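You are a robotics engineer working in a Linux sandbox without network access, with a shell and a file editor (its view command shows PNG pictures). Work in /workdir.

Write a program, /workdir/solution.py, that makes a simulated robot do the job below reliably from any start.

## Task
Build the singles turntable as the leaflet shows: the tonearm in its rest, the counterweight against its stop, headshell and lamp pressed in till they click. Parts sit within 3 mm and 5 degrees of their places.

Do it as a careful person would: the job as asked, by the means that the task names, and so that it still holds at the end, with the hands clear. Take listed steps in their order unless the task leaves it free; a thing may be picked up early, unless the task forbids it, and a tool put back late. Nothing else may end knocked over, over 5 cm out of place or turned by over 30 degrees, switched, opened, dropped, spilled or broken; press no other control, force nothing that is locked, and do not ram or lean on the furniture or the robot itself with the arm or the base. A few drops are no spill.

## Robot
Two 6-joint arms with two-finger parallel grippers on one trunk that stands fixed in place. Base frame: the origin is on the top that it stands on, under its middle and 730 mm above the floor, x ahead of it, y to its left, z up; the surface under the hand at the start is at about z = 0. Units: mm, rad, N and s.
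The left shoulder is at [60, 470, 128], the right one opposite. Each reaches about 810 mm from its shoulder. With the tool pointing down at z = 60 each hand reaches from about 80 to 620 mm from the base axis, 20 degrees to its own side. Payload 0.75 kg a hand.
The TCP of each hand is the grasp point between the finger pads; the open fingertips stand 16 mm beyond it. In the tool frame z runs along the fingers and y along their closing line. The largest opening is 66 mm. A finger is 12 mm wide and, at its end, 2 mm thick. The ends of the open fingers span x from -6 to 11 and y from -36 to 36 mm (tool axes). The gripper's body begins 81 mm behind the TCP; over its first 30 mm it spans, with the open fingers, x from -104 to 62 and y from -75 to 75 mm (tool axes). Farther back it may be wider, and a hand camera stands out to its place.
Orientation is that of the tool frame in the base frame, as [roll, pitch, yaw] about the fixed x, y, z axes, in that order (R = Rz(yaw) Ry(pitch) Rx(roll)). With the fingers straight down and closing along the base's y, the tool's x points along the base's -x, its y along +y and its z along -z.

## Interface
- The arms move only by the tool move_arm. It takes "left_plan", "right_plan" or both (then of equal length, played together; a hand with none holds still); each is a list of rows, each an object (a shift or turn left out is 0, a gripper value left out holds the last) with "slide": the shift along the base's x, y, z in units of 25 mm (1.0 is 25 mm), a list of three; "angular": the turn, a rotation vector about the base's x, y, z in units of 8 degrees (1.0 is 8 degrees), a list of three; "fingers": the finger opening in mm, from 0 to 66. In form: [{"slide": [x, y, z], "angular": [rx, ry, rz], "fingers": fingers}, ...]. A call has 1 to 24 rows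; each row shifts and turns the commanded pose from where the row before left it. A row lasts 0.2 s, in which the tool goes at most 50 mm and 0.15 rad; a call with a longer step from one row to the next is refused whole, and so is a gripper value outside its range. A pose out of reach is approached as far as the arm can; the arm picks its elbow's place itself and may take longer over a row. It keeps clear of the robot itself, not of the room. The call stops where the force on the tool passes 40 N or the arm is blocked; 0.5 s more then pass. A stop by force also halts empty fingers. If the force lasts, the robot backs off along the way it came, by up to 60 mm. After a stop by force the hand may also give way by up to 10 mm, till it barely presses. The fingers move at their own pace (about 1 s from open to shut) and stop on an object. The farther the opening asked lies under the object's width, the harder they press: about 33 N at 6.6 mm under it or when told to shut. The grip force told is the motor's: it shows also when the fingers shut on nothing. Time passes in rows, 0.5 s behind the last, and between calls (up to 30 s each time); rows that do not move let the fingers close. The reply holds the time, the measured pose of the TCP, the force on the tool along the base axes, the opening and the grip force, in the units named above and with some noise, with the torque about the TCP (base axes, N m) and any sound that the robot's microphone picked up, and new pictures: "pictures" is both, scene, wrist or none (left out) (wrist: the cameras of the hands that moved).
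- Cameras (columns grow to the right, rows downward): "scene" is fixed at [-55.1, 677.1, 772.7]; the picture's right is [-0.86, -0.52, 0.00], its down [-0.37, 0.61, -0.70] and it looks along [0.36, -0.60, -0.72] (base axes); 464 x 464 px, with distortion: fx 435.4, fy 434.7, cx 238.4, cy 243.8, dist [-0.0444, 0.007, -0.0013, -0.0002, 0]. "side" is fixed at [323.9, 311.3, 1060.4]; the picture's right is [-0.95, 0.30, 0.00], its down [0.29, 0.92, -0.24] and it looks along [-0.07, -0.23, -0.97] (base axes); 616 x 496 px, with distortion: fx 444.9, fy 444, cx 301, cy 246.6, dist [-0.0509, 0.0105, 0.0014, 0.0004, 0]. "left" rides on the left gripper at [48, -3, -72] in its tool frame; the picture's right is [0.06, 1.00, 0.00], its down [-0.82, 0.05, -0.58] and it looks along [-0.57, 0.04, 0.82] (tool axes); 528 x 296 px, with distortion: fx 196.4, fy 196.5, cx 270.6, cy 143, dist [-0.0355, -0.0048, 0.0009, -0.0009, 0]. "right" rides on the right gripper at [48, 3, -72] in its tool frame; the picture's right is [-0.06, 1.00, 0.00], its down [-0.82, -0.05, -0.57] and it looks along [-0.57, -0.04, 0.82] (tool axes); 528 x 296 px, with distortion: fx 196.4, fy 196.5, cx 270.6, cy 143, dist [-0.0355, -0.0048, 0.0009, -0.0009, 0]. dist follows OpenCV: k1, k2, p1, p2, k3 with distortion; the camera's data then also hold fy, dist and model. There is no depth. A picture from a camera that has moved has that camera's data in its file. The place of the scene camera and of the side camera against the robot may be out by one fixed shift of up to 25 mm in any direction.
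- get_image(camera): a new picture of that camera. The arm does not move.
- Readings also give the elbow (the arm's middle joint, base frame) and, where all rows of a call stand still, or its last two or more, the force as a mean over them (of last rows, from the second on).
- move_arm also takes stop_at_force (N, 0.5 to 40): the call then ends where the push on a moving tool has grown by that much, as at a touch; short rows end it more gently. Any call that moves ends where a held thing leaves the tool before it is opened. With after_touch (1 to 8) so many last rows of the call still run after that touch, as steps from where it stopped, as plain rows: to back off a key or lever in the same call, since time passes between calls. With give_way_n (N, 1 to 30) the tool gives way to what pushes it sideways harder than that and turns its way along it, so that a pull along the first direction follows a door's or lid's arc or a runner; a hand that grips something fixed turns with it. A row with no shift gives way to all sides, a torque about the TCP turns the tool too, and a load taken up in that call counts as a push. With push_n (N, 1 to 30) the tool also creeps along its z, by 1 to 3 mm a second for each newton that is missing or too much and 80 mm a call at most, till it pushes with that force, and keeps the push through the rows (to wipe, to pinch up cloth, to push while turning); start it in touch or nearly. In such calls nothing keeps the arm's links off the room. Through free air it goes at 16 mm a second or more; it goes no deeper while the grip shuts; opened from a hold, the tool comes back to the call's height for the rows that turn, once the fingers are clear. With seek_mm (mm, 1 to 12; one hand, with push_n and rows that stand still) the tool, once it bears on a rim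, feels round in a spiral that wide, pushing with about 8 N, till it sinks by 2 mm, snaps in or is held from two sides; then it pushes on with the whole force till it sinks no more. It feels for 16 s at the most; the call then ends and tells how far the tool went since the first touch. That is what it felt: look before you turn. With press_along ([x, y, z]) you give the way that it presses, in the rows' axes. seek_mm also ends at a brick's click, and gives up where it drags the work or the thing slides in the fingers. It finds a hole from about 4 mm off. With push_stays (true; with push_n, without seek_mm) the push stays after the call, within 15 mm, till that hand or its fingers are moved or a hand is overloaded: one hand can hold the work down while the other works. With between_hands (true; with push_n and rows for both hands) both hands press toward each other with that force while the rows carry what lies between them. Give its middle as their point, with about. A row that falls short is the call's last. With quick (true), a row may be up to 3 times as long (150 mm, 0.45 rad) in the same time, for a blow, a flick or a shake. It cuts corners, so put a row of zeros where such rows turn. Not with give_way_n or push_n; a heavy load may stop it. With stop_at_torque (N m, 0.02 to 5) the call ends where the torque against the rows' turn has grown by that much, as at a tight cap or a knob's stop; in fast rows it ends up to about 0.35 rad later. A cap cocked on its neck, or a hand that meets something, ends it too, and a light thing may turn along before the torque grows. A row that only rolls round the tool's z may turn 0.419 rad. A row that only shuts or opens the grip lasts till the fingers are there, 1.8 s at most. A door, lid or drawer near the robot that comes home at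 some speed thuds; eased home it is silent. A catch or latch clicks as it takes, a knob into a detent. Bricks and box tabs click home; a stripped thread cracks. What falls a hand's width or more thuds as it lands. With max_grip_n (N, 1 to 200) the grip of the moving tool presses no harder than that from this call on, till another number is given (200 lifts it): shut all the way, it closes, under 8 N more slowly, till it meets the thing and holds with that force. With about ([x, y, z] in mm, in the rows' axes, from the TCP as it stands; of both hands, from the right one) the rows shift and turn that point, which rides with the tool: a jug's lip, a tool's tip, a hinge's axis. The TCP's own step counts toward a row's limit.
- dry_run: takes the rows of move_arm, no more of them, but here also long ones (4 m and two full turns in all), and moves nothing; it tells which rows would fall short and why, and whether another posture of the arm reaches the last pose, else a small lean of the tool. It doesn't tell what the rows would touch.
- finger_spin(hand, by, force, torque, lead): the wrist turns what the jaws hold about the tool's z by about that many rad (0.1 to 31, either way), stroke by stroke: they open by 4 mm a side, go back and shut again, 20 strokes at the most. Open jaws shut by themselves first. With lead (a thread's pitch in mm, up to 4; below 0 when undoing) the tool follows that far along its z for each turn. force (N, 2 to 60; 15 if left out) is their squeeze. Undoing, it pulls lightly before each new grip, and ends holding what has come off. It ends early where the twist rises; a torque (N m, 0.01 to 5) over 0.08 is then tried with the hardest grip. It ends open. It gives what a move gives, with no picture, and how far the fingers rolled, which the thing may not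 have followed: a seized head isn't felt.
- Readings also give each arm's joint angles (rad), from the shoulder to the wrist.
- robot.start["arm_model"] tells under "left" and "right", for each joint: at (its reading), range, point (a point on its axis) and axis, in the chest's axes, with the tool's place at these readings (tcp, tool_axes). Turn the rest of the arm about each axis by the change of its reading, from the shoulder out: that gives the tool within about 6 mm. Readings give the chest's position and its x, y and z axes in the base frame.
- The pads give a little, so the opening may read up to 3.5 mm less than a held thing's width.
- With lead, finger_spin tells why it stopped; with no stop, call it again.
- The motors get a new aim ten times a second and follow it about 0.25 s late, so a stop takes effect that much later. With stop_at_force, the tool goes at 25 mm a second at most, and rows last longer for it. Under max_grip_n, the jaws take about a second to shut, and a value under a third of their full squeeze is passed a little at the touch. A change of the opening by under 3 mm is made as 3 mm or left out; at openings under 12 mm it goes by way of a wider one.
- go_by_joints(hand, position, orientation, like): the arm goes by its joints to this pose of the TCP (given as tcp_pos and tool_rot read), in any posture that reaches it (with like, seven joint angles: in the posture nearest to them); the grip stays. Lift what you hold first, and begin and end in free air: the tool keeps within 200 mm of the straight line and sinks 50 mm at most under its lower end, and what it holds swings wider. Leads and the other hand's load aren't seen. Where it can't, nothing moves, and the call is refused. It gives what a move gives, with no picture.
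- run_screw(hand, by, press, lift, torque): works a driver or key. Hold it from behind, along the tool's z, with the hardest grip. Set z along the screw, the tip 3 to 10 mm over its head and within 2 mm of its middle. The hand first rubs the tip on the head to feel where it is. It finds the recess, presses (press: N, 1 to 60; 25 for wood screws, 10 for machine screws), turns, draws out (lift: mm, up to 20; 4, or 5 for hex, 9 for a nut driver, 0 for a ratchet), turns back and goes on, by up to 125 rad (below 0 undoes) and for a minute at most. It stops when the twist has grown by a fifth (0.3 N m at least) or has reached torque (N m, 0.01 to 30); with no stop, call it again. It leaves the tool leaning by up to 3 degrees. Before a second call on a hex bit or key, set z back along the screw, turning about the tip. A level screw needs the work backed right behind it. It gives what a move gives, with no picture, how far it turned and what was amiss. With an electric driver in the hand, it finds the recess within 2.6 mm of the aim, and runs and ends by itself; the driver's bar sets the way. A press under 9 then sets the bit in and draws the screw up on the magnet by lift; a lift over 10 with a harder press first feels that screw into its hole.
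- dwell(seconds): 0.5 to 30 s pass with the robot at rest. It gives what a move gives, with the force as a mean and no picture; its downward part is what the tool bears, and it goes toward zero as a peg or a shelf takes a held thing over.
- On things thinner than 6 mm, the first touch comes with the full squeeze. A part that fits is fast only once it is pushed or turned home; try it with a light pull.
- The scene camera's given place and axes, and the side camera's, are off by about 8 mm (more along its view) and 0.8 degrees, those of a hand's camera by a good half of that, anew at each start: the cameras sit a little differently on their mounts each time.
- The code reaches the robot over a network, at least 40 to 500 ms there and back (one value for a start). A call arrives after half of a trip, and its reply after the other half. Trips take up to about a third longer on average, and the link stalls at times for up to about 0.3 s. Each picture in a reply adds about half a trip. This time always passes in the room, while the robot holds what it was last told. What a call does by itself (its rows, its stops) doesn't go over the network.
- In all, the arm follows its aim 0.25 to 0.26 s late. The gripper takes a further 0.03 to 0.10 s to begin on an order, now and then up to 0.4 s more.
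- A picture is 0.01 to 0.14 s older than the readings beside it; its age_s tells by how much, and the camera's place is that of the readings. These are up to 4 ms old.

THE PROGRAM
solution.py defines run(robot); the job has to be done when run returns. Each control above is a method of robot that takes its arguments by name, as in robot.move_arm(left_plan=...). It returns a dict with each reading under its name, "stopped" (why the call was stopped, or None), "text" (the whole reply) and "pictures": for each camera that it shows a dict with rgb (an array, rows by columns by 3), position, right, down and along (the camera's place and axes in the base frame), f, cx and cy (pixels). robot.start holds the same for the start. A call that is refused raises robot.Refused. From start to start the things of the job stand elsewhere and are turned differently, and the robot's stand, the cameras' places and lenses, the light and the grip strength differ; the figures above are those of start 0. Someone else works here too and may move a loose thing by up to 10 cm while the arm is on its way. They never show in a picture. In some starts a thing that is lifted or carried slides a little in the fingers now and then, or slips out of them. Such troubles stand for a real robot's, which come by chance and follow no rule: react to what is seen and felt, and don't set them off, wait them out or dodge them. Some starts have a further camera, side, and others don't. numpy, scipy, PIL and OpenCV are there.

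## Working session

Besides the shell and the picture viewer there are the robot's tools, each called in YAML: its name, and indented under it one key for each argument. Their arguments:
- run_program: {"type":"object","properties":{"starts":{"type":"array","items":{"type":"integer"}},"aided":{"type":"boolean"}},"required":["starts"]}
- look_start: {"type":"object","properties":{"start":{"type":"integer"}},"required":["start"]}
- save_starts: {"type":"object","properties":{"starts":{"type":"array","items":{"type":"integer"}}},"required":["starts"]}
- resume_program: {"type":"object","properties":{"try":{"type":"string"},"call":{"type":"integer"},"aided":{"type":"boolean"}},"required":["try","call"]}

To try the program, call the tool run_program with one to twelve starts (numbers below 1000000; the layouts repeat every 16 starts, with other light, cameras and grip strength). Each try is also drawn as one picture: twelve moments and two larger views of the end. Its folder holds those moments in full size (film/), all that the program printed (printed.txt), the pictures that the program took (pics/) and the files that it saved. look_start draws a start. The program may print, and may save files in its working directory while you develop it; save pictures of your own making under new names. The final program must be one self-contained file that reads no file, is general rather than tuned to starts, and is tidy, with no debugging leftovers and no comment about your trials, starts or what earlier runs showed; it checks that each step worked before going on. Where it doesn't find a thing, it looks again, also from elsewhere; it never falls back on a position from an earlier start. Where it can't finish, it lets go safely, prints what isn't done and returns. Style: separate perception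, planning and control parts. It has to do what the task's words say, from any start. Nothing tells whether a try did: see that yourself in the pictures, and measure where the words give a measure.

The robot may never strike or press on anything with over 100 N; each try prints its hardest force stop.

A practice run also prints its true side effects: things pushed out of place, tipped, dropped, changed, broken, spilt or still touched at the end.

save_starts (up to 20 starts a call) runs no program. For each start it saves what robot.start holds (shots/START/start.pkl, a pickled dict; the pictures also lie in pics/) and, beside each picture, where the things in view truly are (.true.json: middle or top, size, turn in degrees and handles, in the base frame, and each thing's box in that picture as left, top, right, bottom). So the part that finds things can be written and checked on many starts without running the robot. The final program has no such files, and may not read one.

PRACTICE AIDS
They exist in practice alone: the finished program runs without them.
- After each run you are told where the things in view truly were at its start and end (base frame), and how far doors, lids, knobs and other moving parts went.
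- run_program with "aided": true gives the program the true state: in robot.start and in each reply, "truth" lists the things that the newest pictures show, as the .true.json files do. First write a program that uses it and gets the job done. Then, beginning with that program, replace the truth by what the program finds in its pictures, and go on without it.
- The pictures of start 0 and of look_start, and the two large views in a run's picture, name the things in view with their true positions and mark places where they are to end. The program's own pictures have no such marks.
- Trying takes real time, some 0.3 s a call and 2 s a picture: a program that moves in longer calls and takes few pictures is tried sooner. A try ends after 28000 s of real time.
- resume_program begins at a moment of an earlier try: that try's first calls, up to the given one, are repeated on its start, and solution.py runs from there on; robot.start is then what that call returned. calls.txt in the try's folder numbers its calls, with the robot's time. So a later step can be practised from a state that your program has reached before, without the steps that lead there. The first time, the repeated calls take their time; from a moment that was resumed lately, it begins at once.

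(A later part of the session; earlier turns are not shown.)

run_program:
  starts: [1024,1025,1026,1027,1028,1029,1030,1031,1032,1033,1034,1035]
  aided: false

```text
start 1024: the program ran to its end; ended at 796 s after 310 calls; force stops 0; side effects: none; picture: runs/038_start1024/film.png
truly, at the start (base frame, mm): spoked platter middle [340.0, 432.0, 12.0], turned 85.0 degrees; spindle hub middle [498.0, -244.0, 39.0], turned -92.0 degrees; tonearm middle [376.0, -308.0, 45.0], turned -78.0 degrees; centre adapter middle [159.0, -10.0, 8.0], turned 97.0 degrees; counterweight middle [413.0, -229.0, 32.0], turned -78.0 degrees; headshell middle [274.0, -259.0, 35.0], turned -78.0 degrees; stylus lamp middle [320.0, -232.0, 24.0], turned 74.0 degrees; parts board middle [343.0, -238.0, 31.0], turned -78.0 degrees; turntable plinth middle [325.0, 100.0, 54.0], turned -90.0 degrees; turntable leaflet middle [599.0, 159.0, 133.0], turned -96.0 degrees
truly, at the end (base frame, mm): spoked platter middle [329.0, 140.0, 66.0], turned 45.0 degrees; spindle hub middle [330.0, 140.0, 61.0], turned -31.0 degrees; tonearm middle [357.0, -5.0, 91.0], turned -90.0 degrees; centre adapter middle [330.0, 140.0, 86.0], turned 82.0 degrees; counterweight middle [426.0, -6.0, 101.0], turned -90.0 degrees; headshell middle [253.0, -5.0, 97.0], turned -90.0 degrees; stylus lamp middle [228.0, 65.0, 71.0], turned -73.0 degrees; parts board middle [343.0, -238.0, 31.0], turned -78.0 degrees; turntable plinth middle [325.0, 100.0, 54.0], turned -90.0 degrees
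The turntable is built.

start 1025: the program ran to its end; ended at 654 s after 304 calls; force stops 0; side effects: none; picture: runs/038_start1025/film.png
truly, at the start (base frame, mm): spoked platter middle [294.0, 387.0, 12.0], turned -83.0 degrees; spindle hub middle [89.0, -98.0, 39.0], turned 179.0 degrees; tonearm middle [243.0, -280.0, 45.0], turned -90.0 degrees; centre adapter middle [237.0, -346.0, 8.0], turned -163.0 degrees; counterweight middle [295.0, -211.0, 32.0], turned -90.0 degrees; headshell middle [154.0, -210.0, 35.0], turned -90.0 degrees; stylus lamp middle [206.0, -124.0, 24.0], turned -90.0 degrees; parts board middle [225.0, -205.0, 31.0], turned -90.0 degrees; turntable plinth middle [225.0, 100.0, 54.0], turned -90.0 degrees; turntable leaflet middle [537.0, 23.0, 133.0], turned -83.0 degrees
truly, at the end (base frame, mm): spoked platter middle [231.0, 140.0, 66.0], turned -150.0 degrees; spindle hub middle [230.0, 140.0, 61.0], turned 76.0 degrees; tonearm middle [257.0, -5.0, 91.0], turned -90.0 degrees; centre adapter middle [230.0, 140.0, 86.0], turned -149.0 degrees; counterweight middle [326.0, -5.0, 101.0], turned -90.0 degrees; headshell middle [153.0, -4.0, 97.0], turned -90.0 degrees; stylus lamp middle [128.0, 65.0, 71.0], turned -67.0 degrees; parts board middle [225.0, -205.0, 31.0], turned -90.0 degrees; turntable plinth middle [225.0, 100.0, 54.0], turned -90.0 degrees
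The turntable is built.

start 1026: the program ran to its end; ended at 1052 s after 392 calls; force stops 0; side effects: none; picture: runs/038_start1026/film.png
truly, at the start (base frame, mm): spoked platter middle [155.0, 270.0, 12.0], turned -92.0 degrees; spindle hub middle [442.0, -92.0, 39.0], turned 60.0 degrees; tonearm middle [324.0, -465.0, 45.0], turned -84.0 degrees; centre adapter middle [319.0, -230.0, 8.0], turned -167.0 degrees; counterweight middle [369.0, -391.0, 32.0], turned -84.0 degrees; headshell middle [228.0, -405.0, 35.0], turned -84.0 degrees; stylus lamp middle [268.0, -314.0, 23.0], turned -73.0 degrees; parts board middle [299.0, -393.0, 31.0], turned -84.0 degrees; turntable plinth middle [275.0, -50.0, 54.0], turned -90.0 degrees
truly, at the end (base frame, mm): spoked platter middle [280.0, -10.0, 66.0], turned -120.0 degrees; spindle hub middle [280.0, -10.0, 61.0], turned 5.0 degrees; tonearm middle [307.0, -155.0, 91.0], turned -90.0 degrees; centre adapter middle [280.0, -10.0, 86.0], turned 77.0 degrees; counterweight middle [376.0, -155.0, 101.0], turned -90.0 degrees; headshell middle [203.0, -156.0, 97.0], turned -90.0 degrees; stylus lamp middle [178.0, -85.0, 71.0], turned -175.0 degrees; parts board middle [299.0, -393.0, 31.0], turned -84.0 degrees
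The turntable is built.

start 1027: the program ran to its end; ended at 789 s after 311 calls; force stops 0; side effects: none; picture: runs/038_start1027/film.png
truly, at the start (base frame, mm): spoked platter middle [247.0, 395.0, 12.0], turned -104.0 degrees; spindle hub middle [495.0, 38.0, 39.0], turned -77.0 degrees; tonearm middle [333.0, -307.0, 45.0], turned -86.0 degrees; centre adapter middle [482.0, -122.0, 8.0], turned -91.0 degrees; counterweight middle [381.0, -234.0, 32.0], turned -86.0 degrees; headshell middle [240.0, -243.0, 35.0], turned -86.0 degrees; stylus lamp middle [270.0, -79.0, 8.0], turned -171.0 degrees; turntable plinth middle [325.0, 100.0, 54.0], turned -90.0 degrees; parts board middle [311.0, -233.0, 31.0], turned -86.0 degrees; turntable leaflet middle [664.0, 54.0, 133.0], turned -92.0 degrees
truly, at the end (base frame, mm): spoked platter middle [330.0, 141.0, 66.0], turned -149.0 degrees; spindle hub middle [330.0, 140.0, 61.0], turned -117.0 degrees; tonearm middle [357.0, -5.0, 91.0], turned -90.0 degrees; centre adapter middle [330.0, 140.0, 86.0], turned -75.0 degrees; counterweight middle [426.0, -5.0, 101.0], turned -90.0 degrees; headshell middle [253.0, -4.0, 97.0], turned -90.0 degrees; stylus lamp middle [228.0, 65.0, 71.0], turned -61.0 degrees; parts board middle [311.0, -233.0, 31.0], turned -86.0 degrees; turntable plinth middle [325.0, 100.0, 54.0], turned -90.0 degrees
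The turntable is built.

start 1028: the program ran to its end; ended at 869 s after 357 calls; force stops 0; side effects: none; picture: runs/038_start1028/film.png
truly, at the start (base frame, mm): spoked platter middle [334.0, 333.0, 12.0], turned -16.0 degrees; spindle hub middle [358.0, -218.0, 55.0], turned 4.0 degrees; tonearm middle [341.0, -366.0, 45.0], turned -98.0 degrees; centre adapter middle [216.0, -185.0, 17.0], turned -43.0 degrees; counterweight middle [402.0, -305.0, 32.0], turned -98.0 degrees; headshell middle [262.0, -285.0, 35.0], turned -98.0 degrees; stylus lamp middle [291.0, -246.0, 24.0], turned -144.0 degrees; turntable plinth middle [275.0, 50.0, 54.0], turned -90.0 degrees; parts board middle [334.0, -290.0, 31.0], turned -98.0 degrees; turntable leaflet middle [615.0, 52.0, 133.0], turned -91.0 degrees
truly, at the end (base frame, mm): spoked platter middle [279.0, 91.0, 66.0], turned -59.0 degrees; spindle hub middle [280.0, 90.0, 61.0], turned -56.0 degrees; tonearm middle [308.0, -55.0, 91.0], turned -90.0 degrees; centre adapter middle [280.0, 90.0, 86.0], turned -148.0 degrees; counterweight middle [376.0, -55.0, 101.0], turned -90.0 degrees; headshell middle [204.0, -54.0, 97.0], turned -90.0 degrees; stylus lamp middle [178.0, 15.0, 71.0], turned -86.0 degrees; parts board middle [334.0, -290.0, 31.0], turned -98.0 degrees
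Trouble: the hub has slipped out of the fingers.
The turntable is built.

start 1029: the program ran to its end; ended at 696 s after 304 calls; force stops 0; side effects: none; picture: runs/038_start1029/film.png
truly, at the start (base frame, mm): spoked platter middle [289.0, 458.0, 12.0], turned -6.0 degrees; spindle hub middle [164.0, -204.0, 39.0], turned -75.0 degrees; tonearm middle [428.0, -312.0, 45.0], turned -79.0 degrees; centre adapter middle [282.0, -331.0, 18.0], turned -10.0 degrees; counterweight middle [466.0, -234.0, 32.0], turned -79.0 degrees; headshell middle [327.0, -259.0, 35.0], turned -79.0 degrees; stylus lamp middle [352.0, -196.0, 24.0], turned 23.0 degrees; turntable plinth middle [325.0, 100.0, 54.0], turned -90.0 degrees; parts board middle [397.0, -241.0, 31.0], turned -79.0 degrees; turntable leaflet middle [605.0, 133.0, 133.0], turned -95.0 degrees
truly, at the end (base frame, mm): spoked platter middle [330.0, 141.0, 66.0], turned -45.0 degrees; spindle hub middle [330.0, 140.0, 61.0], turned 177.0 degrees; tonearm middle [357.0, -5.0, 91.0], turned -90.0 degrees; centre adapter middle [330.0, 140.0, 86.0], turned -151.0 degrees; counterweight middle [426.0, -5.0, 101.0], turned -90.0 degrees; headshell middle [253.0, -5.0, 97.0], turned -90.0 degrees; stylus lamp middle [228.0, 65.0, 71.0], turned -146.0 degrees; parts board middle [397.0, -241.0, 31.0], turned -79.0 degrees; turntable plinth middle [325.0, 100.0, 54.0], turned -90.0 degrees
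The turntable is built.

start 1030: the program ran to its end; ended at 691 s after 302 calls; force stops 0; side effects: none; picture: runs/038_start1030/film.png
truly, at the start (base frame, mm): spoked platter middle [212.0, 316.0, 12.0], turned 175.0 degrees; spindle hub middle [330.0, -145.0, 39.0], turned 84.0 degrees; tonearm middle [190.0, -322.0, 45.0], turned -97.0 degrees; centre adapter middle [440.0, -221.0, 8.0], turned 130.0 degrees; counterweight middle [250.0, -259.0, 32.0], turned -97.0 degrees; headshell middle [110.0, -242.0, 35.0], turned -97.0 degrees; stylus lamp middle [140.0, -150.0, 24.0], turned -22.0 degrees; turntable plinth middle [275.0, 50.0, 54.0], turned -90.0 degrees; parts board middle [181.0, -245.0, 31.0], turned -97.0 degrees; turntable leaflet middle [573.0, 126.0, 133.0], turned -95.0 degrees
truly, at the end (base frame, mm): spoked platter middle [280.0, 91.0, 66.0], turned 121.0 degrees; spindle hub middle [280.0, 90.0, 61.0], turned 113.0 degrees; tonearm middle [307.0, -55.0, 91.0], turned -90.0 degrees; centre adapter middle [280.0, 91.0, 86.0], turned -3.0 degrees; counterweight middle [376.0, -55.0, 101.0], turned -90.0 degrees; headshell middle [203.0, -54.0, 97.0], turned -90.0 degrees; stylus lamp middle [178.0, 15.0, 71.0], turned -65.0 degrees; parts board middle [182.0, -245.0, 31.0], turned -97.0 degrees
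The turntable is built.

start 1031: the program ran to its end; ended at 815 s after 320 calls; force stops 0; side effects: none; picture: runs/038_start1031/film.png
truly, at the start (base frame, mm): spoked platter middle [240.0, 385.0, 12.0], turned 81.0 degrees; spindle hub middle [112.0, -300.0, 39.0], turned 65.0 degrees; tonearm middle [302.0, -349.0, 45.0], turned -77.0 degrees; centre adapter middle [391.0, -233.0, 17.0], turned 174.0 degrees; counterweight middle [338.0, -269.0, 32.0], turned -77.0 degrees; headshell middle [200.0, -301.0, 35.0], turned -77.0 degrees; stylus lamp middle [209.0, -175.0, 21.0], turned 106.0 degrees; turntable plinth middle [275.0, 50.0, 54.0], turned -90.0 degrees; turntable leaflet middle [544.0, 35.0, 133.0], turned -86.0 degrees; parts board middle [268.0, -280.0, 31.0], turned -77.0 degrees
truly, at the end (base frame, mm): spoked platter middle [280.0, 90.0, 66.0], turned 0.0 degrees; spindle hub middle [280.0, 90.0, 61.0], turned -131.0 degrees; tonearm middle [307.0, -55.0, 91.0], turned -90.0 degrees; centre adapter middle [280.0, 90.0, 86.0], turned -90.0 degrees; counterweight middle [376.0, -55.0, 101.0], turned -90.0 degrees; headshell middle [203.0, -56.0, 97.0], turned -90.0 degrees; stylus lamp middle [178.0, 15.0, 71.0], turned 2.0 degrees; parts board middle [268.0, -280.0, 31.0], turned -77.0 degrees
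The turntable is built.

start 1032: the program ran to its end; ended at 730 s after 316 calls; force stops 0; side effects: none; picture: runs/038_start1032/film.png
truly, at the start (base frame, mm): spoked platter middle [348.0, 411.0, 12.0], turned -10.0 degrees; spindle hub middle [168.0, -198.0, 39.0], turned -64.0 degrees; tonearm middle [410.0, -333.0, 45.0], turned -92.0 degrees; centre adapter middle [170.0, -12.0, 8.0], turned 4.0 degrees; counterweight middle [465.0, -266.0, 32.0], turned -92.0 degrees; headshell middle [323.0, -260.0, 35.0], turned -92.0 degrees; stylus lamp middle [361.0, -207.0, 24.0], turned -69.0 degrees; turntable plinth middle [325.0, 50.0, 54.0], turned -90.0 degrees; parts board middle [395.0, -258.0, 31.0], turned -92.0 degrees; turntable leaflet middle [655.0, -49.0, 133.0], turned -86.0 degrees
truly, at the end (base frame, mm): spoked platter middle [330.0, 90.0, 66.0], turned -45.0 degrees; spindle hub middle [330.0, 90.0, 61.0], turned 4.0 degrees; tonearm middle [357.0, -55.0, 91.0], turned -90.0 degrees; centre adapter middle [330.0, 90.0, 86.0], turned -42.0 degrees; counterweight middle [427.0, -55.0, 101.0], turned -90.0 degrees; headshell middle [253.0, -54.0, 97.0], turned -90.0 degrees; stylus lamp middle [228.0, 15.0, 71.0], turned -158.0 degrees; parts board middle [395.0, -258.0, 31.0], turned -92.0 degrees
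The turntable is built.

start 1033: the program ran to its end; ended at 859 s after 321 calls; force stops 0; side effects: none; picture: runs/038_start1033/film.png
truly, at the start (base frame, mm): spoked platter middle [238.0, 302.0, 12.0], turned 58.0 degrees; spindle hub middle [402.0, -424.0, 39.0], turned -104.0 degrees; tonearm middle [278.0, -386.0, 45.0], turned -106.0 degrees; centre adapter middle [418.0, -308.0, 17.0], turned -22.0 degrees; counterweight middle [347.0, -334.0, 32.0], turned -106.0 degrees; headshell middle [211.0, -295.0, 35.0], turned -106.0 degrees; stylus lamp middle [311.0, -168.0, 7.0], turned -47.0 degrees; turntable plinth middle [275.0, 0.0, 54.0], turned -90.0 degrees; parts board middle [281.0, -309.0, 31.0], turned -106.0 degrees; turntable leaflet middle [585.0, 59.0, 133.0], turned -92.0 degrees
truly, at the end (base frame, mm): spoked platter middle [280.0, 40.0, 66.0], turned 31.0 degrees; spindle hub middle [280.0, 40.0, 61.0], turned -58.0 degrees; tonearm middle [307.0, -105.0, 91.0], turned -90.0 degrees; centre adapter middle [280.0, 40.0, 86.0], turned 55.0 degrees; counterweight middle [376.0, -105.0, 101.0], turned -90.0 degrees; headshell middle [203.0, -105.0, 97.0], turned -90.0 degrees; stylus lamp middle [178.0, -35.0, 71.0], turned -87.0 degrees; parts board middle [281.0, -311.0, 31.0], turned -105.0 degrees
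The turntable is built.

start 1034: the program ran to its end; ended at 694 s after 291 calls; force stops 0; side effects: none; picture: runs/038_start1034/film.png
truly, at the start (base frame, mm): spoked platter middle [330.0, 375.0, 12.0], turned 8.0 degrees; spindle hub middle [364.0, -175.0, 36.0], turned -68.0 degrees; tonearm middle [266.0, -314.0, 45.0], turned -90.0 degrees; centre adapter middle [69.0, -117.0, 8.0], turned -46.0 degrees; counterweight middle [319.0, -245.0, 32.0], turned -90.0 degrees; headshell middle [177.0, -245.0, 35.0], turned -90.0 degrees; stylus lamp middle [214.0, -169.0, 23.0], turned -11.0 degrees; turntable plinth middle [225.0, 100.0, 54.0], turned -90.0 degrees; parts board middle [249.0, -239.0, 31.0], turned -90.0 degrees; turntable leaflet middle [557.0, 129.0, 133.0], turned -87.0 degrees
truly, at the end (base frame, mm): spoked platter middle [229.0, 140.0, 66.0], turned -45.0 degrees; spindle hub middle [230.0, 140.0, 61.0], turned -162.0 degrees; tonearm middle [257.0, -5.0, 91.0], turned -90.0 degrees; centre adapter middle [229.0, 140.0, 86.0], turned -122.0 degrees; counterweight middle [326.0, -5.0, 101.0], turned -90.0 degrees; headshell middle [153.0, -4.0, 97.0], turned -90.0 degrees; stylus lamp middle [128.0, 65.0, 71.0], turned 146.0 degrees; parts board middle [249.0, -239.0, 31.0], turned -90.0 degrees; turntable plinth middle [225.0, 100.0, 54.0], turned -90.0 degrees
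Trouble: the lamp does not seem to sit right.
The turntable is built.

start 1035: the program ran to its end; ended at 817 s after 319 calls; force stops 0; side effects: none; picture: runs/038_start1035/film.png
truly, at the start (base frame, mm): spoked platter middle [290.0, 367.0, 12.0], turned 145.0 degrees; spindle hub middle [59.0, -223.0, 39.0], turned 5.0 degrees; tonearm middle [286.0, -391.0, 45.0], turned -81.0 degrees; centre adapter middle [394.0, -120.0, 8.0], turned 165.0 degrees; counterweight middle [328.0, -314.0, 32.0], turned -81.0 degrees; headshell middle [188.0, -335.0, 35.0], turned -81.0 degrees; stylus lamp middle [274.0, -193.0, 7.0], turned 98.0 degrees; turntable plinth middle [225.0, 0.0, 54.0], turned -90.0 degrees; parts board middle [258.0, -319.0, 31.0], turned -81.0 degrees; turntable leaflet middle [555.0, -81.0, 133.0], turned -92.0 degrees
truly, at the end (base frame, mm): spoked platter middle [230.0, 40.0, 66.0], turned 120.0 degrees; spindle hub middle [230.0, 40.0, 61.0], turned -8.0 degrees; tonearm middle [257.0, -105.0, 91.0], turned -90.0 degrees; centre adapter middle [230.0, 40.0, 86.0], turned -90.0 degrees; counterweight middle [326.0, -105.0, 101.0], turned -90.0 degrees; headshell middle [153.0, -104.0, 97.0], turned -90.0 degrees; stylus lamp middle [128.0, -35.0, 71.0], turned 5.0 degrees; parts board middle [258.0, -319.0, 31.0], turned -81.0 degrees
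Trouble: the weight has slipped out of the fingers.
The turntable is built.
```

View /workdir/runs/038_start1026/film.png

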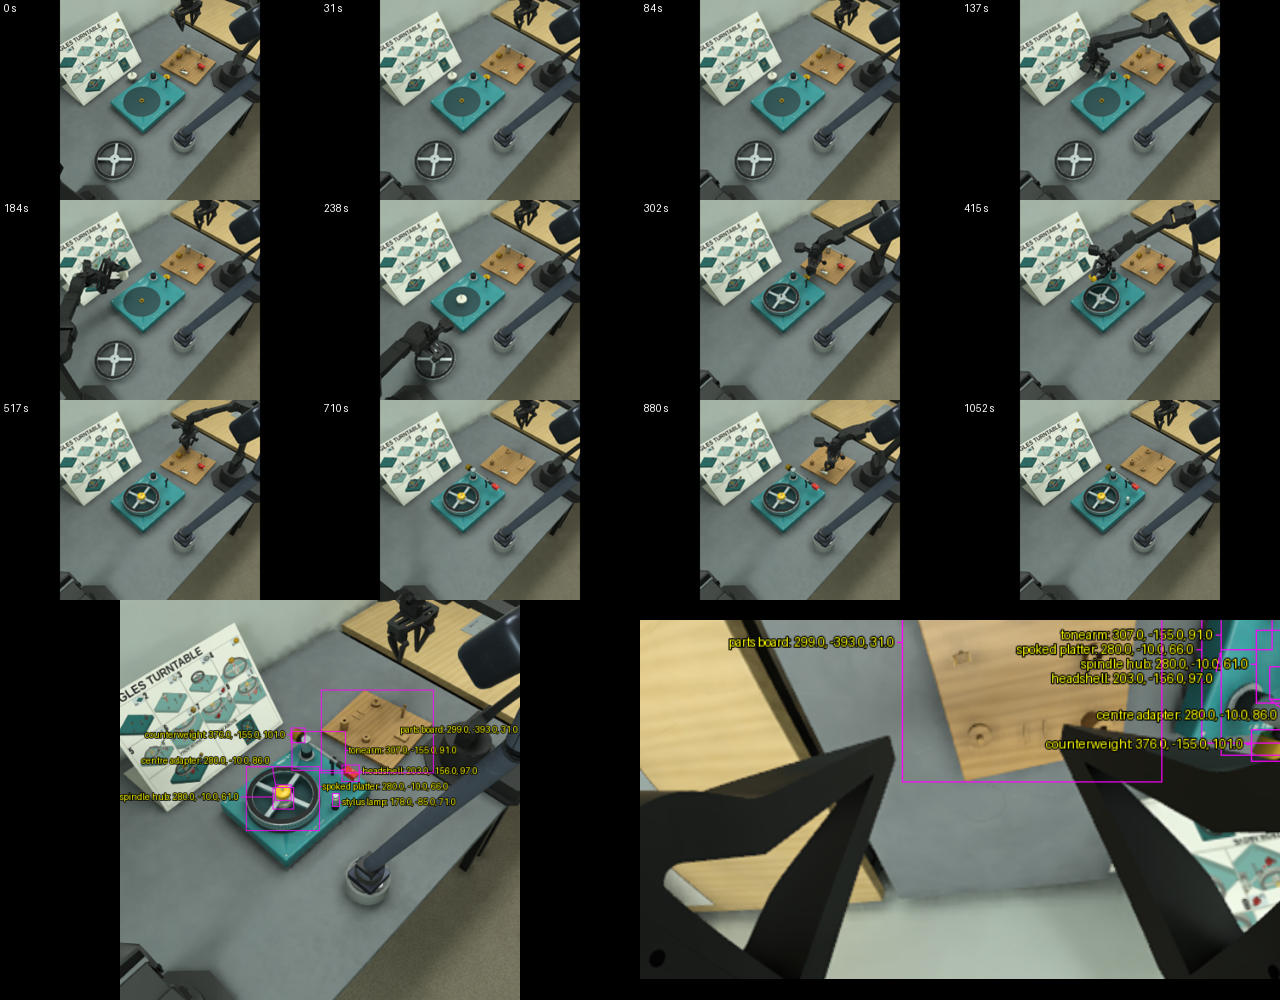

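```bash
cd /workdir; ls runs/038_start1026 runs/038_start1026/film; for s in $(seq 1024 1035); do echo "$s clicks: $(grep -ci click runs/038_start$s/calls.txt)"; done; head -5 runs/038_start1026/calls.txt | cut -c1-250
```

```text
runs/038_start1026:
calls.txt
film
film.png
pics
printed.txt
solution.py

runs/038_start1026/film:
00_0s.png
01_31s.png
02_84s.png
03_137s.png
04_184s.png
05_238s.png
06_302s.png
07_415s.png
08_517s.png
09_710s.png
10_880s.png
11_1052s.png
1024 clicks: 0
1025 clicks: 0
1026 clicks: 0
1027 clicks: 0
1028 clicks: 0
1029 clicks: 0
1030 clicks: 0
1031 clicks: 0
1032 clicks: 0
1033 clicks: 0
1034 clicks: 0
1035 clicks: 0
1 0.9 s go_by_joints
2 1.9 s go_by_joints
3 4.8 s move_arm
4 9.5 s move_arm
5 9.8 s get_image
```

```bash
cd /workdir; sed -n 330,790p solution.py
```

```text
    JOINTS = [0, 1, 3, 4, 5, 6]

    def __init__(self, model, chest):
        points, axes = np.array(model["point"]), np.array(model["axis"])
        side = np.sign(axes[0][2])
        self.signs = np.array([side, 1, 1, side, 1, side])
        self.base = chest @ Pose(t=points[1])
        upper = points[3] - points[1]
        self.lengths = [np.linalg.norm(v) for v in (upper, points[5] - points[3], model["tcp"] - points[5])]
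        self.crank = np.arctan2(upper @ np.cross(axes[1], Z), upper[2]) - model["at"][1]
        self.limits = np.array(model["range"])[self.JOINTS]

    def angles(self, reading):
        return np.array(reading)[self.JOINTS] * self.signs

    def chain(self, q):
        """The point and the axis of each joint, and the tool's pose."""
        swivel = self.base.R @ rot(Z * q[0])
        fore = swivel @ rot(Y * (q[1] + q[2]))
        rolled = fore @ rot(Z * q[3])
        tool = rolled @ rot(Y * q[4]) @ rot(Z * q[5])
        shoulder = self.base.t
        elbow = shoulder + self.lengths[0] * (swivel @ rot(Y * (q[1] + self.crank)))[:, 2]
        wrist = elbow + self.lengths[1] * fore[:, 2]
        points = np.array([shoulder, shoulder, elbow, wrist, wrist, wrist])
        axes = np.array([swivel[:, 2], swivel[:, 1], swivel[:, 1], fore[:, 2], rolled[:, 1], tool[:, 2]])
        return points, axes, Pose(tool, wrist + self.lengths[2] * tool[:, 2])

    def pose(self, q):
        return self.chain(q)[2]

    def jacobian(self, q):
        points, axes, tool = self.chain(q)
        return np.vstack([np.cross(axes, tool.t - points).T, axes.T])

    def solve(self, pose, like=None):
        """The angles that give a pose (nearest to like, else with the wrist bent down), or None out of reach."""
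        upper, fore, hand = self.lengths
        pose = self.base.inv @ pose
        x, y, z = pose.t - hand * pose.R[:, 2]
        span = np.sqrt(x * x + y * y + z * z)
        cosine = (span ** 2 - upper ** 2 - fore ** 2) / (2 * upper * fore)
        if abs(cosine) >= 1:
            return None
        bend = np.arccos(cosine)
        lean = np.arctan2(np.hypot(x, y), z) - np.arctan2(fore * np.sin(bend), upper + fore * cosine)
        swivel = np.arctan2(y, x)
        w = (rot(Z * swivel) @ rot(Y * (lean + bend))).T @ pose.R
        q = np.array([swivel, lean - self.crank, bend + self.crank, np.arctan2(w[1, 2], w[0, 2]),
                      np.arccos(np.clip(w[2, 2], -1, 1)), np.arctan2(w[2, 1], -w[2, 0])])
        if like is None:
            return q
        options = [q, q * [1, 1, 1, 1, -1, 1] + [0, 0, 0, np.pi, 0, np.pi]]
        options = [like + (option - like + np.pi) % (2 * np.pi) - np.pi for option in options]
        return min(options, key=lambda option: np.abs(option - like).sum())

    def room(self, q):
        """How far the posture keeps from the joints' limits and from a straight elbow or wrist."""
        if q is None:
            return -1.0
        points = self.chain(q)[0]
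        return float(min((q - self.limits[:, 0]).min(), (self.limits[:, 1] - q).min(), q[4] - 0.15,
                         q[2] - self.crank - 0.2, (np.hypot(*(points[3] - points[0])[:2]) - 70) / 200))


# ======================================================================================
# The things. Each is described in its own frame; the kit's frames have x to its back and z up.
# ======================================================================================

(TABLE, TEAL, MAT, BLACK, SILVER, STEEL, BRASS, WOOD, RED, YELLOW, WHITE, BAND, DULL, HOLE, PAPER, FINGER,
 UNKNOWN) = range(17)
NONDESCRIPT = (DULL, UNKNOWN)

# For each material: its mean lightness, red against green and yellow against blue, then the lower triangle
# of the Cholesky factor of their covariance.
TONES = np.array([
    (4.705, -0.082, -0.085, 0.166, 0.001, 0.017, 0.000, 0.004, 0.017),          # table
    (4.560, -0.687, -0.397, 0.386, 0.072, 0.116, 0.031, 0.061, 0.018),          # teal
    (4.374, -0.373, -0.246, 0.152, 0.035, 0.059, 0.018, 0.029, 0.018),          # mat
    (3.847, -0.122, -0.097, 0.320, 0.058, 0.104, 0.025, 0.058, 0.027),          # black
    (4.808, -0.080, -0.074, 0.396, 0.007, 0.044, 0.000, 0.040, 0.032),          # silver
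    (4.769, -0.069, -0.013, 0.327, 0.022, 0.064, 0.005, 0.072, 0.043),          # steel
    (4.366, 0.209, 1.011, 0.393, -0.096, 0.079, -0.274, 0.139, 0.166),          # brass
    (4.774, 0.168, 0.391, 0.190, -0.005, 0.023, -0.018, 0.042, 0.043),          # wood
    (4.534, 0.775, 0.451, 0.433, -0.145, 0.151, -0.166, 0.072, 0.052),          # red
    (4.682, 0.168, 1.236, 0.237, -0.014, 0.021, -0.100, 0.105, 0.185),          # yellow
    (5.175, -0.023, 0.028, 0.237, 0.001, 0.019, -0.012, 0.008, 0.022),          # white
    (5.166, -0.007, 0.121, 0.217, -0.001, 0.023, -0.027, 0.005, 0.036),         # band
    (4.400, -0.085, -0.080, 0.380, 0.007, 0.035, 0.000, 0.020, 0.028),          # dull
    (3.410, 0.243, 0.639, 0.324, -0.037, 0.104, -0.015, 0.229, 0.165),          # hole
    (5.155, -0.055, -0.023, 0.283, 0.050, 0.069, 0.023, 0.038, 0.021),          # paper
    (3.535, -0.062, -0.029, 0.262, -0.008, 0.044, -0.009, 0.036, 0.036),        # finger
    (4.736, 0.000, 0.000, 1.000, 0.000, 0.500, 0.000, 0.000, 0.500),            # unknown
])
TONE_MEAN = TONES[:, :3]
TONE_WHITENING = np.linalg.inv([[[a, 0, 0], [b, c, 0], [d, e, f]] for a, b, c, d, e, f in TONES[:, 3:]])
TONE_PEAK = np.log(np.linalg.det(TONE_WHITENING))

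ORIGIN = np.zeros(3)
DECK = 45.8
BEARING = np.array([5.3, 40.4, DECK])
SOCKET = np.array([-96.8, -34.6, DECK])
PIVOT = np.array([70.7, -104.8, DECK])
REST = np.array([-21.6, -104.8, DECK])
TUBE = np.array([0, 0, 29.4])


def hole(axis, through, radius):
    """The dark mouth of a hole in a face that looks along the axis."""
    return rod(axis, through, 0, 0.1, radius, HOLE)


def block(centre, half_x, half_y, heights, material, trust=1.0):
    x, y, z = centre
    return box((x - half_x, x + half_x), (y - half_y, y + half_y), np.add(heights, z), material, trust)


PLINTH = Shape([
    block(ORIGIN, 116.2, 148.6, (10, DECK), TEAL, 0.5),
    block(ORIGIN, 110, 142, (0, 10), UNKNOWN, 0),
    rod(Z, BEARING, 0, 0.1, 90.9, MAT),
    rod(Z, BEARING, 0, 4.4, 11.6, BRASS),
    hole(Z, BEARING + 4.4 * Z, 4.1),
    rod(Z, SOCKET, 0, 12.1, 9.2, BLACK),
    hole(Z, SOCKET + 12.1 * Z, 3.3),
    rod(Z, PIVOT, 0, 6.3, 20.4, SILVER),
    rod(Z, PIVOT, 6.3, 26, 14.6, BLACK),
    rod(Z, PIVOT, 26, 46.9, 4.8, STEEL),
    rod(Z, REST, 0, 47.1, 3.6, BLACK),
    block(REST, 3.7, 7.6, (47.1, 51.2), BLACK),
    block(REST + 6.9 * Y, 3.7, 1.1, (51.2, 60.9), BLACK),
    block(REST - 6.9 * Y, 3.7, 1.1, (51.2, 60.9), BLACK)])

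BOARD = Shape([
    block(ORIGIN, 120, 110, (0, 16), WOOD),
    rod(Z, (70.6, 65.5, 0), 16, 48.3, 11.8, WOOD),
    hole(Z, (70.6, 65.5, 48.3), 4.2),
    rod(Z, (-4.7, 65.4, 0), 16, 30.3, 11.9, WOOD),
    hole(Z, (-4.7, 65.4, 30.3), 3.2),
    rod(Z, (55.2, -76.6, 0), 16, 25.4, 13.5, WOOD, 0.5),
    rod(Z, (55.2, -76.6, 0), 25.4, 46, 4.5, WOOD, 0),
    block((-43, -76.6, 0), 4, 8, (16, 60), UNKNOWN, 0),
    *(block((70, -6 + side, 0), 14, 2, (16, 20), WOOD, 0) for side in (-12, 12)),
    block((-78.1, -5.1, 0), 18.8, 11.7, (16, 23.5), WOOD, 0.5)])

LEAFLET = Shape([
    Hull([(x + back, y, z) for x, z in ((-91.7, 0), (50.7, 265)) for y in (-209.8, 209.8) for back in (0, 2)], PAPER, 0.3),
    *(Hull([(x, y + side, z) for x, z in ((-98.8, 0), (97.1, 0), (6.3, 184.3)) for side in (-1, 1)], PAPER, 0.3)
      for y in (-209.1, 209.1))])

HUB = Shape([
    rod(Z, ORIGIN, 0, 29.6, 3.2, STEEL),
    rod(Z, ORIGIN, 29.6, 41.3, 25, WHITE),
    rod(Z, ORIGIN, 41.3, 74.7, 3.3, STEEL),
    rod(Z, ORIGIN, 74.7, 77.2, 3.3, STEEL, 0.5, 1.8)], is_round=True)

PLATTER = Shape([
    rod(Z, ORIGIN, 10.2, 25.3 - 0.2, 20.1, DULL, 0),
    rod(Z, ORIGIN, 25.3 - 0.2, 25.3, 20.1, SILVER),
    hole(Z, 25.3 * Z, 3.3),
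    *(block(ORIGIN, *half, heights, material, trust) for half in ((73, 5.8), (5.8, 73))
      for heights, material, trust in (((16, 24 - 0.2), DULL, 0), ((24 - 0.2, 24), SILVER, 1))),
    rod(Z, ORIGIN, 0, 24.8 - 0.2, 87, DULL, 0, bore=71.5),
    rod(Z, ORIGIN, 24.8 - 0.2, 24.8, 85.1, BLACK, bore=73)])

ADAPTER = Shape([
    rod(Z, ORIGIN, 0, 11, 18.6, YELLOW),
    rod(Z, ORIGIN, 11, 15, 18.6, YELLOW, 0.3, 4),
    hole(Z, 15 * Z, 3.5),
    hole(-Z, ORIGIN, 4.1)], is_round=True)

TONEARM = Shape([
    rod(Z, ORIGIN, 0, 37.7, 12.9, SILVER),
    rod(X, TUBE, -108.9, 0, 4.2, SILVER),
    rod(X, TUBE, -125.5, -108.9, 7.7, BLACK),
    rod(X, TUBE, 9, 19.7, 7.7, BLACK),
    rod(X, TUBE, 19.7, 48.8, 4.8, STEEL)])

WEIGHT = Shape([
    rod(Z, ORIGIN, -10.3, 10.3, 15.8, BRASS),
    hole(Z, 10.3 * Z, 5),
    hole(-Z, -10.3 * Z, 5)], is_round=True)

HEADSHELL = Shape([
    box((-48.4, -10.7), (-9.4, 9.4), (1.5, 4.3), RED),
    box((-44.3, -12.7), (-8.1, 8.1), (-14.6, 1.5), RED),
    rod(X, ORIGIN, -11.9, -4.7, 6.6, BLACK),
    rod(X, ORIGIN, -4.7, 5.7, 3.5, STEEL)])

LAMP = Shape([
    rod(Z, ORIGIN, 0, 12, 2.3, STEEL),
    rod(Z, ORIGIN, 12, 35, 7.1, SILVER),
    rod(Z, ORIGIN, 35, 41.5, 7.3, BAND),
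    rod(Z, ORIGIN, 41.5, 45.5, 7.1, SILVER),
    rod(Z, ORIGIN, 45.5, 47, 7.1, SILVER, 1.0, 6.4)], is_round=True)

SHAPES = {"plinth": PLINTH, "board": BOARD, "leaflet": LEAFLET, "hub": HUB, "platter": PLATTER, "adapter": ADAPTER,
          "tonearm": TONEARM, "weight": WEIGHT, "headshell": HEADSHELL, "lamp": LAMP}

# Where the parts that have a cradle on the board lie in it.
CRADLES = {"tonearm": Pose(t=(55.2, -76.6, 25.4)),
           "weight": Pose(turn(Y, 90), (70, -6, 32)),
           "headshell": Pose(t=(-50.5, -5, 39.5))}

# What each part goes onto, and its pose in that thing's frame when it sits there.
SEATS = {"hub": ("plinth", Pose(t=BEARING - 22.4 * Z)),
         "platter": ("hub", Pose(t=30.7 * Z)),
         "adapter": ("platter", Pose(t=26.1 * Z)),
         "tonearm": ("plinth", Pose(t=PIVOT + 27.2 * Z)),
         "weight": ("tonearm", Pose(turn(Y, 90), TUBE + 30.5 * X)),
         "headshell": ("tonearm", Pose(t=TUBE - 121.3 * X)),
         "lamp": ("plinth", Pose(t=SOCKET + 2.4 * Z))}

STOCKED_BOARD = Shape(BOARD.solids + [solid.placed(pose) for name, pose in CRADLES.items()
                                      for solid in SHAPES[name].solids])

# The middle of some parts' bulk on their z axis: turned over about it, such a part looks much the same.
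BULK = {"hub": 35.5, "adapter": 5.0, "tonearm": TUBE[2], "lamp": 28.0}

# The middle of a finger's end, the middle of its pad and the hand's camera, in the tool's frame with the fingers shut.
FINGERTIP = np.array([2.2, 0, 16])
PAD = np.array([2.2, 0, 9])
EYE = np.array([48, 0, -72])
WIDEST = 66.0

# The robot: each finger in the tool's frame when shut, the gripper's body, the fingers' span, the mast and an arm.
FINGERS = [Shape([
    Hull([(x, side * y, 16) for x in (-2.72, 7.1) for y in (0, 1.67)]
         + [(x, side * y, -60) for x in (-30.39, 22.22) for y in (7.74, 35.26)], FINGER),
    rod(side * Y, (12, 0, -50), 4, 36, 14, UNKNOWN, 0),
    box((-22, 22), (side * 8, side * 38), (-81, -57), UNKNOWN, 0)]) for side in (-1, 1)]
GRIPPER = Shape([box((-38, 28), (-77, 77), (-106, -76), UNKNOWN, 0), box((20, 63), (-13, 13), (-94, -70), UNKNOWN, 0),
                 box((-118, -36), (-26, 26), (-144, -96), UNKNOWN, 0), box((-42, 42), (-42, 42), (-215, -106), UNKNOWN, 0)])
SPAN = Shape([Hull([(x, y, 18) for x in (-5, 9) for y in (-37, 37)]
                   + [(x, y, -81) for x in (-34, 28) for y in (-72, 72)], UNKNOWN, 0)])
MAST = Shape([rod(Z, ORIGIN, 0, 75, 62, UNKNOWN, 0), rod(Z, ORIGIN, 75, 900, 36, UNKNOWN, 0)])
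FOOT = Shape([rod(Z, ORIGIN, 0, 25, 125, UNKNOWN, 0), rod(Z, ORIGIN, 25, 160, 96, UNKNOWN, 0)])
UPPER_ARM = Shape([rod(Z, ORIGIN, 0, 306, 60, UNKNOWN, 0)])
FOREARM = Shape([rod(Z, ORIGIN, 0, 300, 45, UNKNOWN, 0, 40)])


def finger_parts(tool, opening):
    return [(finger, tool @ Pose(t=side * opening / 2 * Y)) for side, finger in zip((-1, 1), FINGERS)]


def arm_parts(linkage, angles):
    """The foot, the upper arm and the forearm as (shape, pose)."""
    shoulder, _, elbow, wrist = linkage.chain(angles)[0][:4]
    return [(FOOT, Pose(t=shoulder * [1, 1, 0])), (UPPER_ARM, Pose(swing(Z, elbow - shoulder), shoulder)),
            (FOREARM, Pose(swing(Z, wrist - elbow), elbow))]


# ======================================================================================
# Perception
# ======================================================================================

class Picture:
    """One camera picture with its lens; pixels are (column, row)."""

    def __init__(self, data):
        self.smooth = cv2.GaussianBlur(np.asarray(data["rgb"], np.float32), (0, 0), 0.6)
        self.size = np.array(self.smooth.shape[1::-1])
        self.focal = np.array([data["f"], data.get("fy", data["f"])], float)
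        self.middle = np.array([data["cx"], data["cy"]], float)
        self.distortion = np.array(data.get("dist", np.zeros(5)), float)
        self.told = Pose(Rotation.from_matrix(np.c_[data["right"], data["down"], data["along"]]).as_matrix(),
                         data["position"])
        self.cast = np.zeros(3)

    def _distort(self, p):
        k1, k2, p1, p2, k3 = self.distortion
        x, y = p[..., 0], p[..., 1]
        r2 = np.minimum(x * x + y * y, 3.2)
        gain = 1 + r2 * (k1 + r2 * (k2 + r2 * k3))
        return np.stack([x * gain + 2 * p1 * x * y + p2 * (r2 + 2 * x * x),
                         y * gain + p1 * (r2 + 2 * y * y) + 2 * p2 * x * y], -1)

    def project(self, points):
        """Pixels of points in the camera's frame."""
        return self._distort(points[..., :2] / np.maximum(points[..., 2:], 1.0)) * self.focal + self.middle

    def rays(self, pixels):
        """Unit rays in the camera's frame."""
        seen = (np.asarray(pixels, float) - self.middle) / self.focal
        p = seen.copy()
        for _ in range(8):
            p += seen - self._distort(p)
        return unit(np.concatenate([p, np.ones_like(p[..., :1])], -1))

    def holds(self, pixels, margin=0):
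        return np.all((pixels >= margin) & (pixels <= self.size - 1 - margin), -1)

    def sample(self, pixels):
        grid = np.asarray(pixels, np.float32).reshape(len(pixels), -1, 2)
        colours = cv2.remap(self.smooth, grid, None, cv2.INTER_CUBIC, borderMode=cv2.BORDER_REPLICATE)
        return colours.reshape(np.shape(pixels)[:-1] + (3,))

    def tones(self, colours):
        """Lightness, red against green and yellow against blue, on a log scale and free of the cast.

        Burnt-out white has lost its tint, so none is taken off there.
        """
        r, g, b = np.moveaxis(np.log(np.maximum(colours, 0) + 14), -1, 0)
        tinted = np.clip((255 - colours.min(-1)) / 30, 0, 1)
        light, red, yellow = self.cast
        return np.stack([(r + g + b) / 3 - light, r - g - tinted * red, (r + g) / 2 - b - tinted * yellow], -1)


@dataclass
class Hits:
    distance: np.ndarray
    owner: np.ndarray       # the index of the thing that a ray meets, -1 for the table
    material: np.ndarray
    normal: np.ndarray


def cast(things, eye, rays):
    """Follow rays from the eye to the first of the things, given as (solids, pose), or to the table."""
    hits = Hits(np.where(rays[:, 2] < -0.02, -eye[2] / np.minimum(rays[:, 2], -0.02), 1e4), np.full(len(rays), -1),
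                np.full(len(rays), TABLE), np.tile(Z, (len(rays), 1)))
    for index, (solids, pose) in enumerate(things):
        origin, local = pose.inv(eye), rays @ pose.R
        for solid in solids:
            offset = solid.centre - origin
            clear = offset @ offset - solid.reach ** 2
            near = np.flatnonzero(local @ offset > np.sqrt(clear)) if clear > 0 else np.arange(len(rays))
            if len(near):
                distance, normal = solid.hit(origin, local[near])
                first = distance < hits.distance[near]
                near = near[first]
                hits.distance[near], hits.owner[near], hits.material[near] = distance[first], index, solid.material
                hits.normal[near] = normal[first] @ pose.R.T
    return hits


def likeness(tones, material):
    """The log likelihood of tones under a material (or an array of them), 0 at its best."""
    miss = np.einsum("...ij,...j->...i", TONE_WHITENING[material], tones - TONE_MEAN[material])
    return -4 * np.log1p((miss ** 2).sum(-1) / 5)


def measure_cast(picture, things, camera):
    """Set the picture's exposure and colour cast from the large surfaces that it should show."""
    pixels = np.mgrid[4:picture.size[0]:9, 4:picture.size[1]:9].reshape(2, -1).T
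    hits = cast(things, camera.t, picture.rays(pixels) @ camera.R.T)
    plain = np.isin(hits.material, (TABLE, TEAL, MAT, WOOD)) & (hits.distance < 3 * camera.t[2] + 150)
    if plain.sum() > 30:
        picture.cast = np.zeros(3)
        miss = picture.tones(picture.sample(pixels[plain])) - TONE_MEAN[hits.material[plain]]
        estimate = np.zeros(3)
        for _ in range(7):
            weights = np.exp(-0.5 * (((miss - estimate) / (0.3, 0.08, 0.08)) ** 2).sum(1)) + 1e-9
            estimate = weights @ miss / weights.sum()
        picture.cast = np.clip(estimate, (-0.9, -0.25, -0.3), (0.9, 0.25, 0.3))


class Edges:
    """The visible edge points of some things, each with the edges in the picture that may belong to it."""

    CANDIDATES = 4

    def __init__(self, picture, things, camera, wanted, search, spacing=3.5):
        self.picture = picture
        self._collect(things, camera, wanted, spacing)
        if len(self.owner):
            self._keep_visible(things, camera)
        if len(self.owner):
            self._search(int(np.ceil(search)))

    def _select(self, keep):
        for name, value in vars(self).items():
            if isinstance(value, np.ndarray):
                setattr(self, name, value[keep])

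    def _collect(self, things, camera, wanted, spacing):
        picture, rows = self.picture, [np.zeros((0, 19))]
        for index in wanted:
            solids, pose = things[index]
            seen = camera.inv @ pose
            eye = seen.inv.t
            for number, solid in enumerate(solids):
                centre = seen(solid.centre)
                if solid.trust == 0 or centre[2] + solid.reach < 0.45 * np.linalg.norm(centre):
                    continue
                distance = max(np.linalg.norm(centre) - 0.4 * solid.reach, 60)
                keys, tangents = solid.outline(eye, spacing * distance / picture.focal[0] * (1 + solid.reach / 120))
                local = solid.at(keys)
                points = seen(local)
                pixels = picture.project(points)
                along = picture.project(points + 0.05 * tangents @ seen.R.T) - pixels
                good = picture.holds(pixels, 4) & (points[:, 2] > 15)
                good &= np.linalg.norm(along, axis=1) * points[:, 2] > 0.01 * picture.focal[0]
                label = np.tile([index, number, solid.trust], (len(keys), 1))
                rows.append(np.c_[label, keys, local, pose(local), points, pixels, unit(along)][good])
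        rows = np.vstack(rows)
        self.owner, self.solid, self.trust = rows[:, 0].astype(int), rows[:, 1].astype(int), rows[:, 2]
        self.keys, self.local, self.world, self.seen = rows[:, 3:6], rows[:, 6:9], rows[:, 9:12], rows[:, 12:15]
        self.pixel, self.normal = rows[:, 15:17], rows[:, 17:19] @ [[0, 1], [-1, 0]]

    def _keep_visible(self, things, camera):
        depth = cast(things, camera.t, unit(self.world - camera.t)).distance
        self._select(depth > np.linalg.norm(self.seen, axis=1) - 0.6)
        if not len(self.owner):
            return
        offsets = np.array([-2.6, -0.6, 0.6, 2.6])
        beside = self.pixel[:, None] + offsets[:, None] * self.normal[:, None]
        hits = cast(things, camera.t, self.picture.rays(beside.reshape(-1, 2)) @ camera.R.T)
        material, depth = hits.material.reshape(-1, 4), hits.distance.reshape(-1, 4)
        normal = hits.normal.reshape(-1, 4, 3)
        self.sides = material[:, 1:3]
        contrast = self.sides[:, 0] != self.sides[:, 1]
        folded = (normal[:, 1] * normal[:, 2]).sum(1) < 0.8
        stepped = np.abs(depth[:, 1] - depth[:, 2]) > 0.1 * depth[:, 1]
        narrow = (material[:, 0] != material[:, 1]) | (material[:, 2] != material[:, 3])
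        self.trust = self.trust * np.where(contrast, 1, 0.3) * np.where(narrow, 0.3, 1)
        self._select((contrast | folded | stepped) & (material != UNKNOWN).all(1) & (self.sides != FINGER).any(1))
        self.sides[(self.sides == TABLE) & (self.sides[:, ::-1] == FINGER)] = UNKNOWN     # anything may lie behind a finger

    def _search(self, search):
        """Find the strongest changes of colour along each point's normal that have the right colours on both sides.

        An edge may lie in shadow: then it is fainter, and both of its sides are darker alike.
        """
        offsets = np.arange(-search - 3, search + 3.1, 0.5)
        line = self.pixel[:, None] + offsets[:, None] * self.normal[:, None]
        along = (self.normal @ [[0, -1], [1, 0]])[:, None]
        colours = sum(self.picture.sample(line + k * along) for k in (-1, 0, 1)) / 3
        change = colours[:, 7:-5] - colours[:, 5:-7]
        lightness = change.mean(-1, keepdims=True)
        strength = np.sqrt(lightness[..., 0] ** 2 + 4 * ((change - lightness) ** 2).mean(-1))
        strength *= 100 / np.clip(colours[:, 6:-6].mean(-1) + 20, 40, 100)
        tones = self.picture.tones(colours)
        before, after = tones[:, 2:-10], tones[:, 10:-2]
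        first, second = self.sides[:, :1], self.sides[:, 1:]
        shadow = np.clip(0.4 * (before + after - TONE_MEAN[first] - TONE_MEAN[second]), -1, 0) * [1, 0, 0]
        fit = [likeness(side - shadow, material) for side in (before, after) for material in (first, second)]
        plausible = np.exp(0.2 * (np.minimum(fit[0] + 5, 0) + np.minimum(fit[3] + 5, 0)))
        polarity = 1 / (1 + np.exp(np.clip(fit[1] + fit[2] - fit[0] - fit[3], -20, 20) / 2))
        score = strength ** 2 / (strength ** 2 + 7 ** 2) * plausible * np.minimum(1.4 * polarity, 1)
        left, middle, right = strength[:, :-2], strength[:, 1:-1], strength[:, 2:]
        peak = (middle > left) & (middle >= right) & self.picture.holds(line[:, 7:-7], 1)
        score = np.where(peak, score[:, 1:-1] * (middle / (strength.max(1, keepdims=True) + 1e-6)) ** 0.3, 0)
        place = offsets[7:-7] + 0.25 * (left - right) / np.minimum(left + right - 2 * middle, -1e-6)
        best = np.argsort(-score, 1)[:, :self.CANDIDATES]
        self.score = np.take_along_axis(score, best, 1)
        self.offset = np.where(self.score > 0, np.take_along_axis(place, best, 1), 0)

    def slopes(self, camera):
        """How far each point moves along its normal, in pixels, per mm that it moves in the world."""
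        steps = self.picture.project(self.seen[:, None] + 0.01 * np.eye(3)) - self.pixel[:, None]
        return np.einsum("nij,nj->ni", steps, self.normal) @ camera.R.T / 0.01

    def assign(self, expected, blur):
        """Given how far each point is thought to be off: how far its edge lies, and how sure that match is."""
        weights = self.score * np.exp(-0.5 * ((self.offset - expected[:, None]) / np.reshape(blur, (-1, 1))) ** 2)
        total = weights.sum(1)
        return (weights ** 2 * self.offset).sum(1) / ((weights ** 2).sum(1) + 1e-30), total / (total + 0.15)


HANDS = ("left", "right")
```

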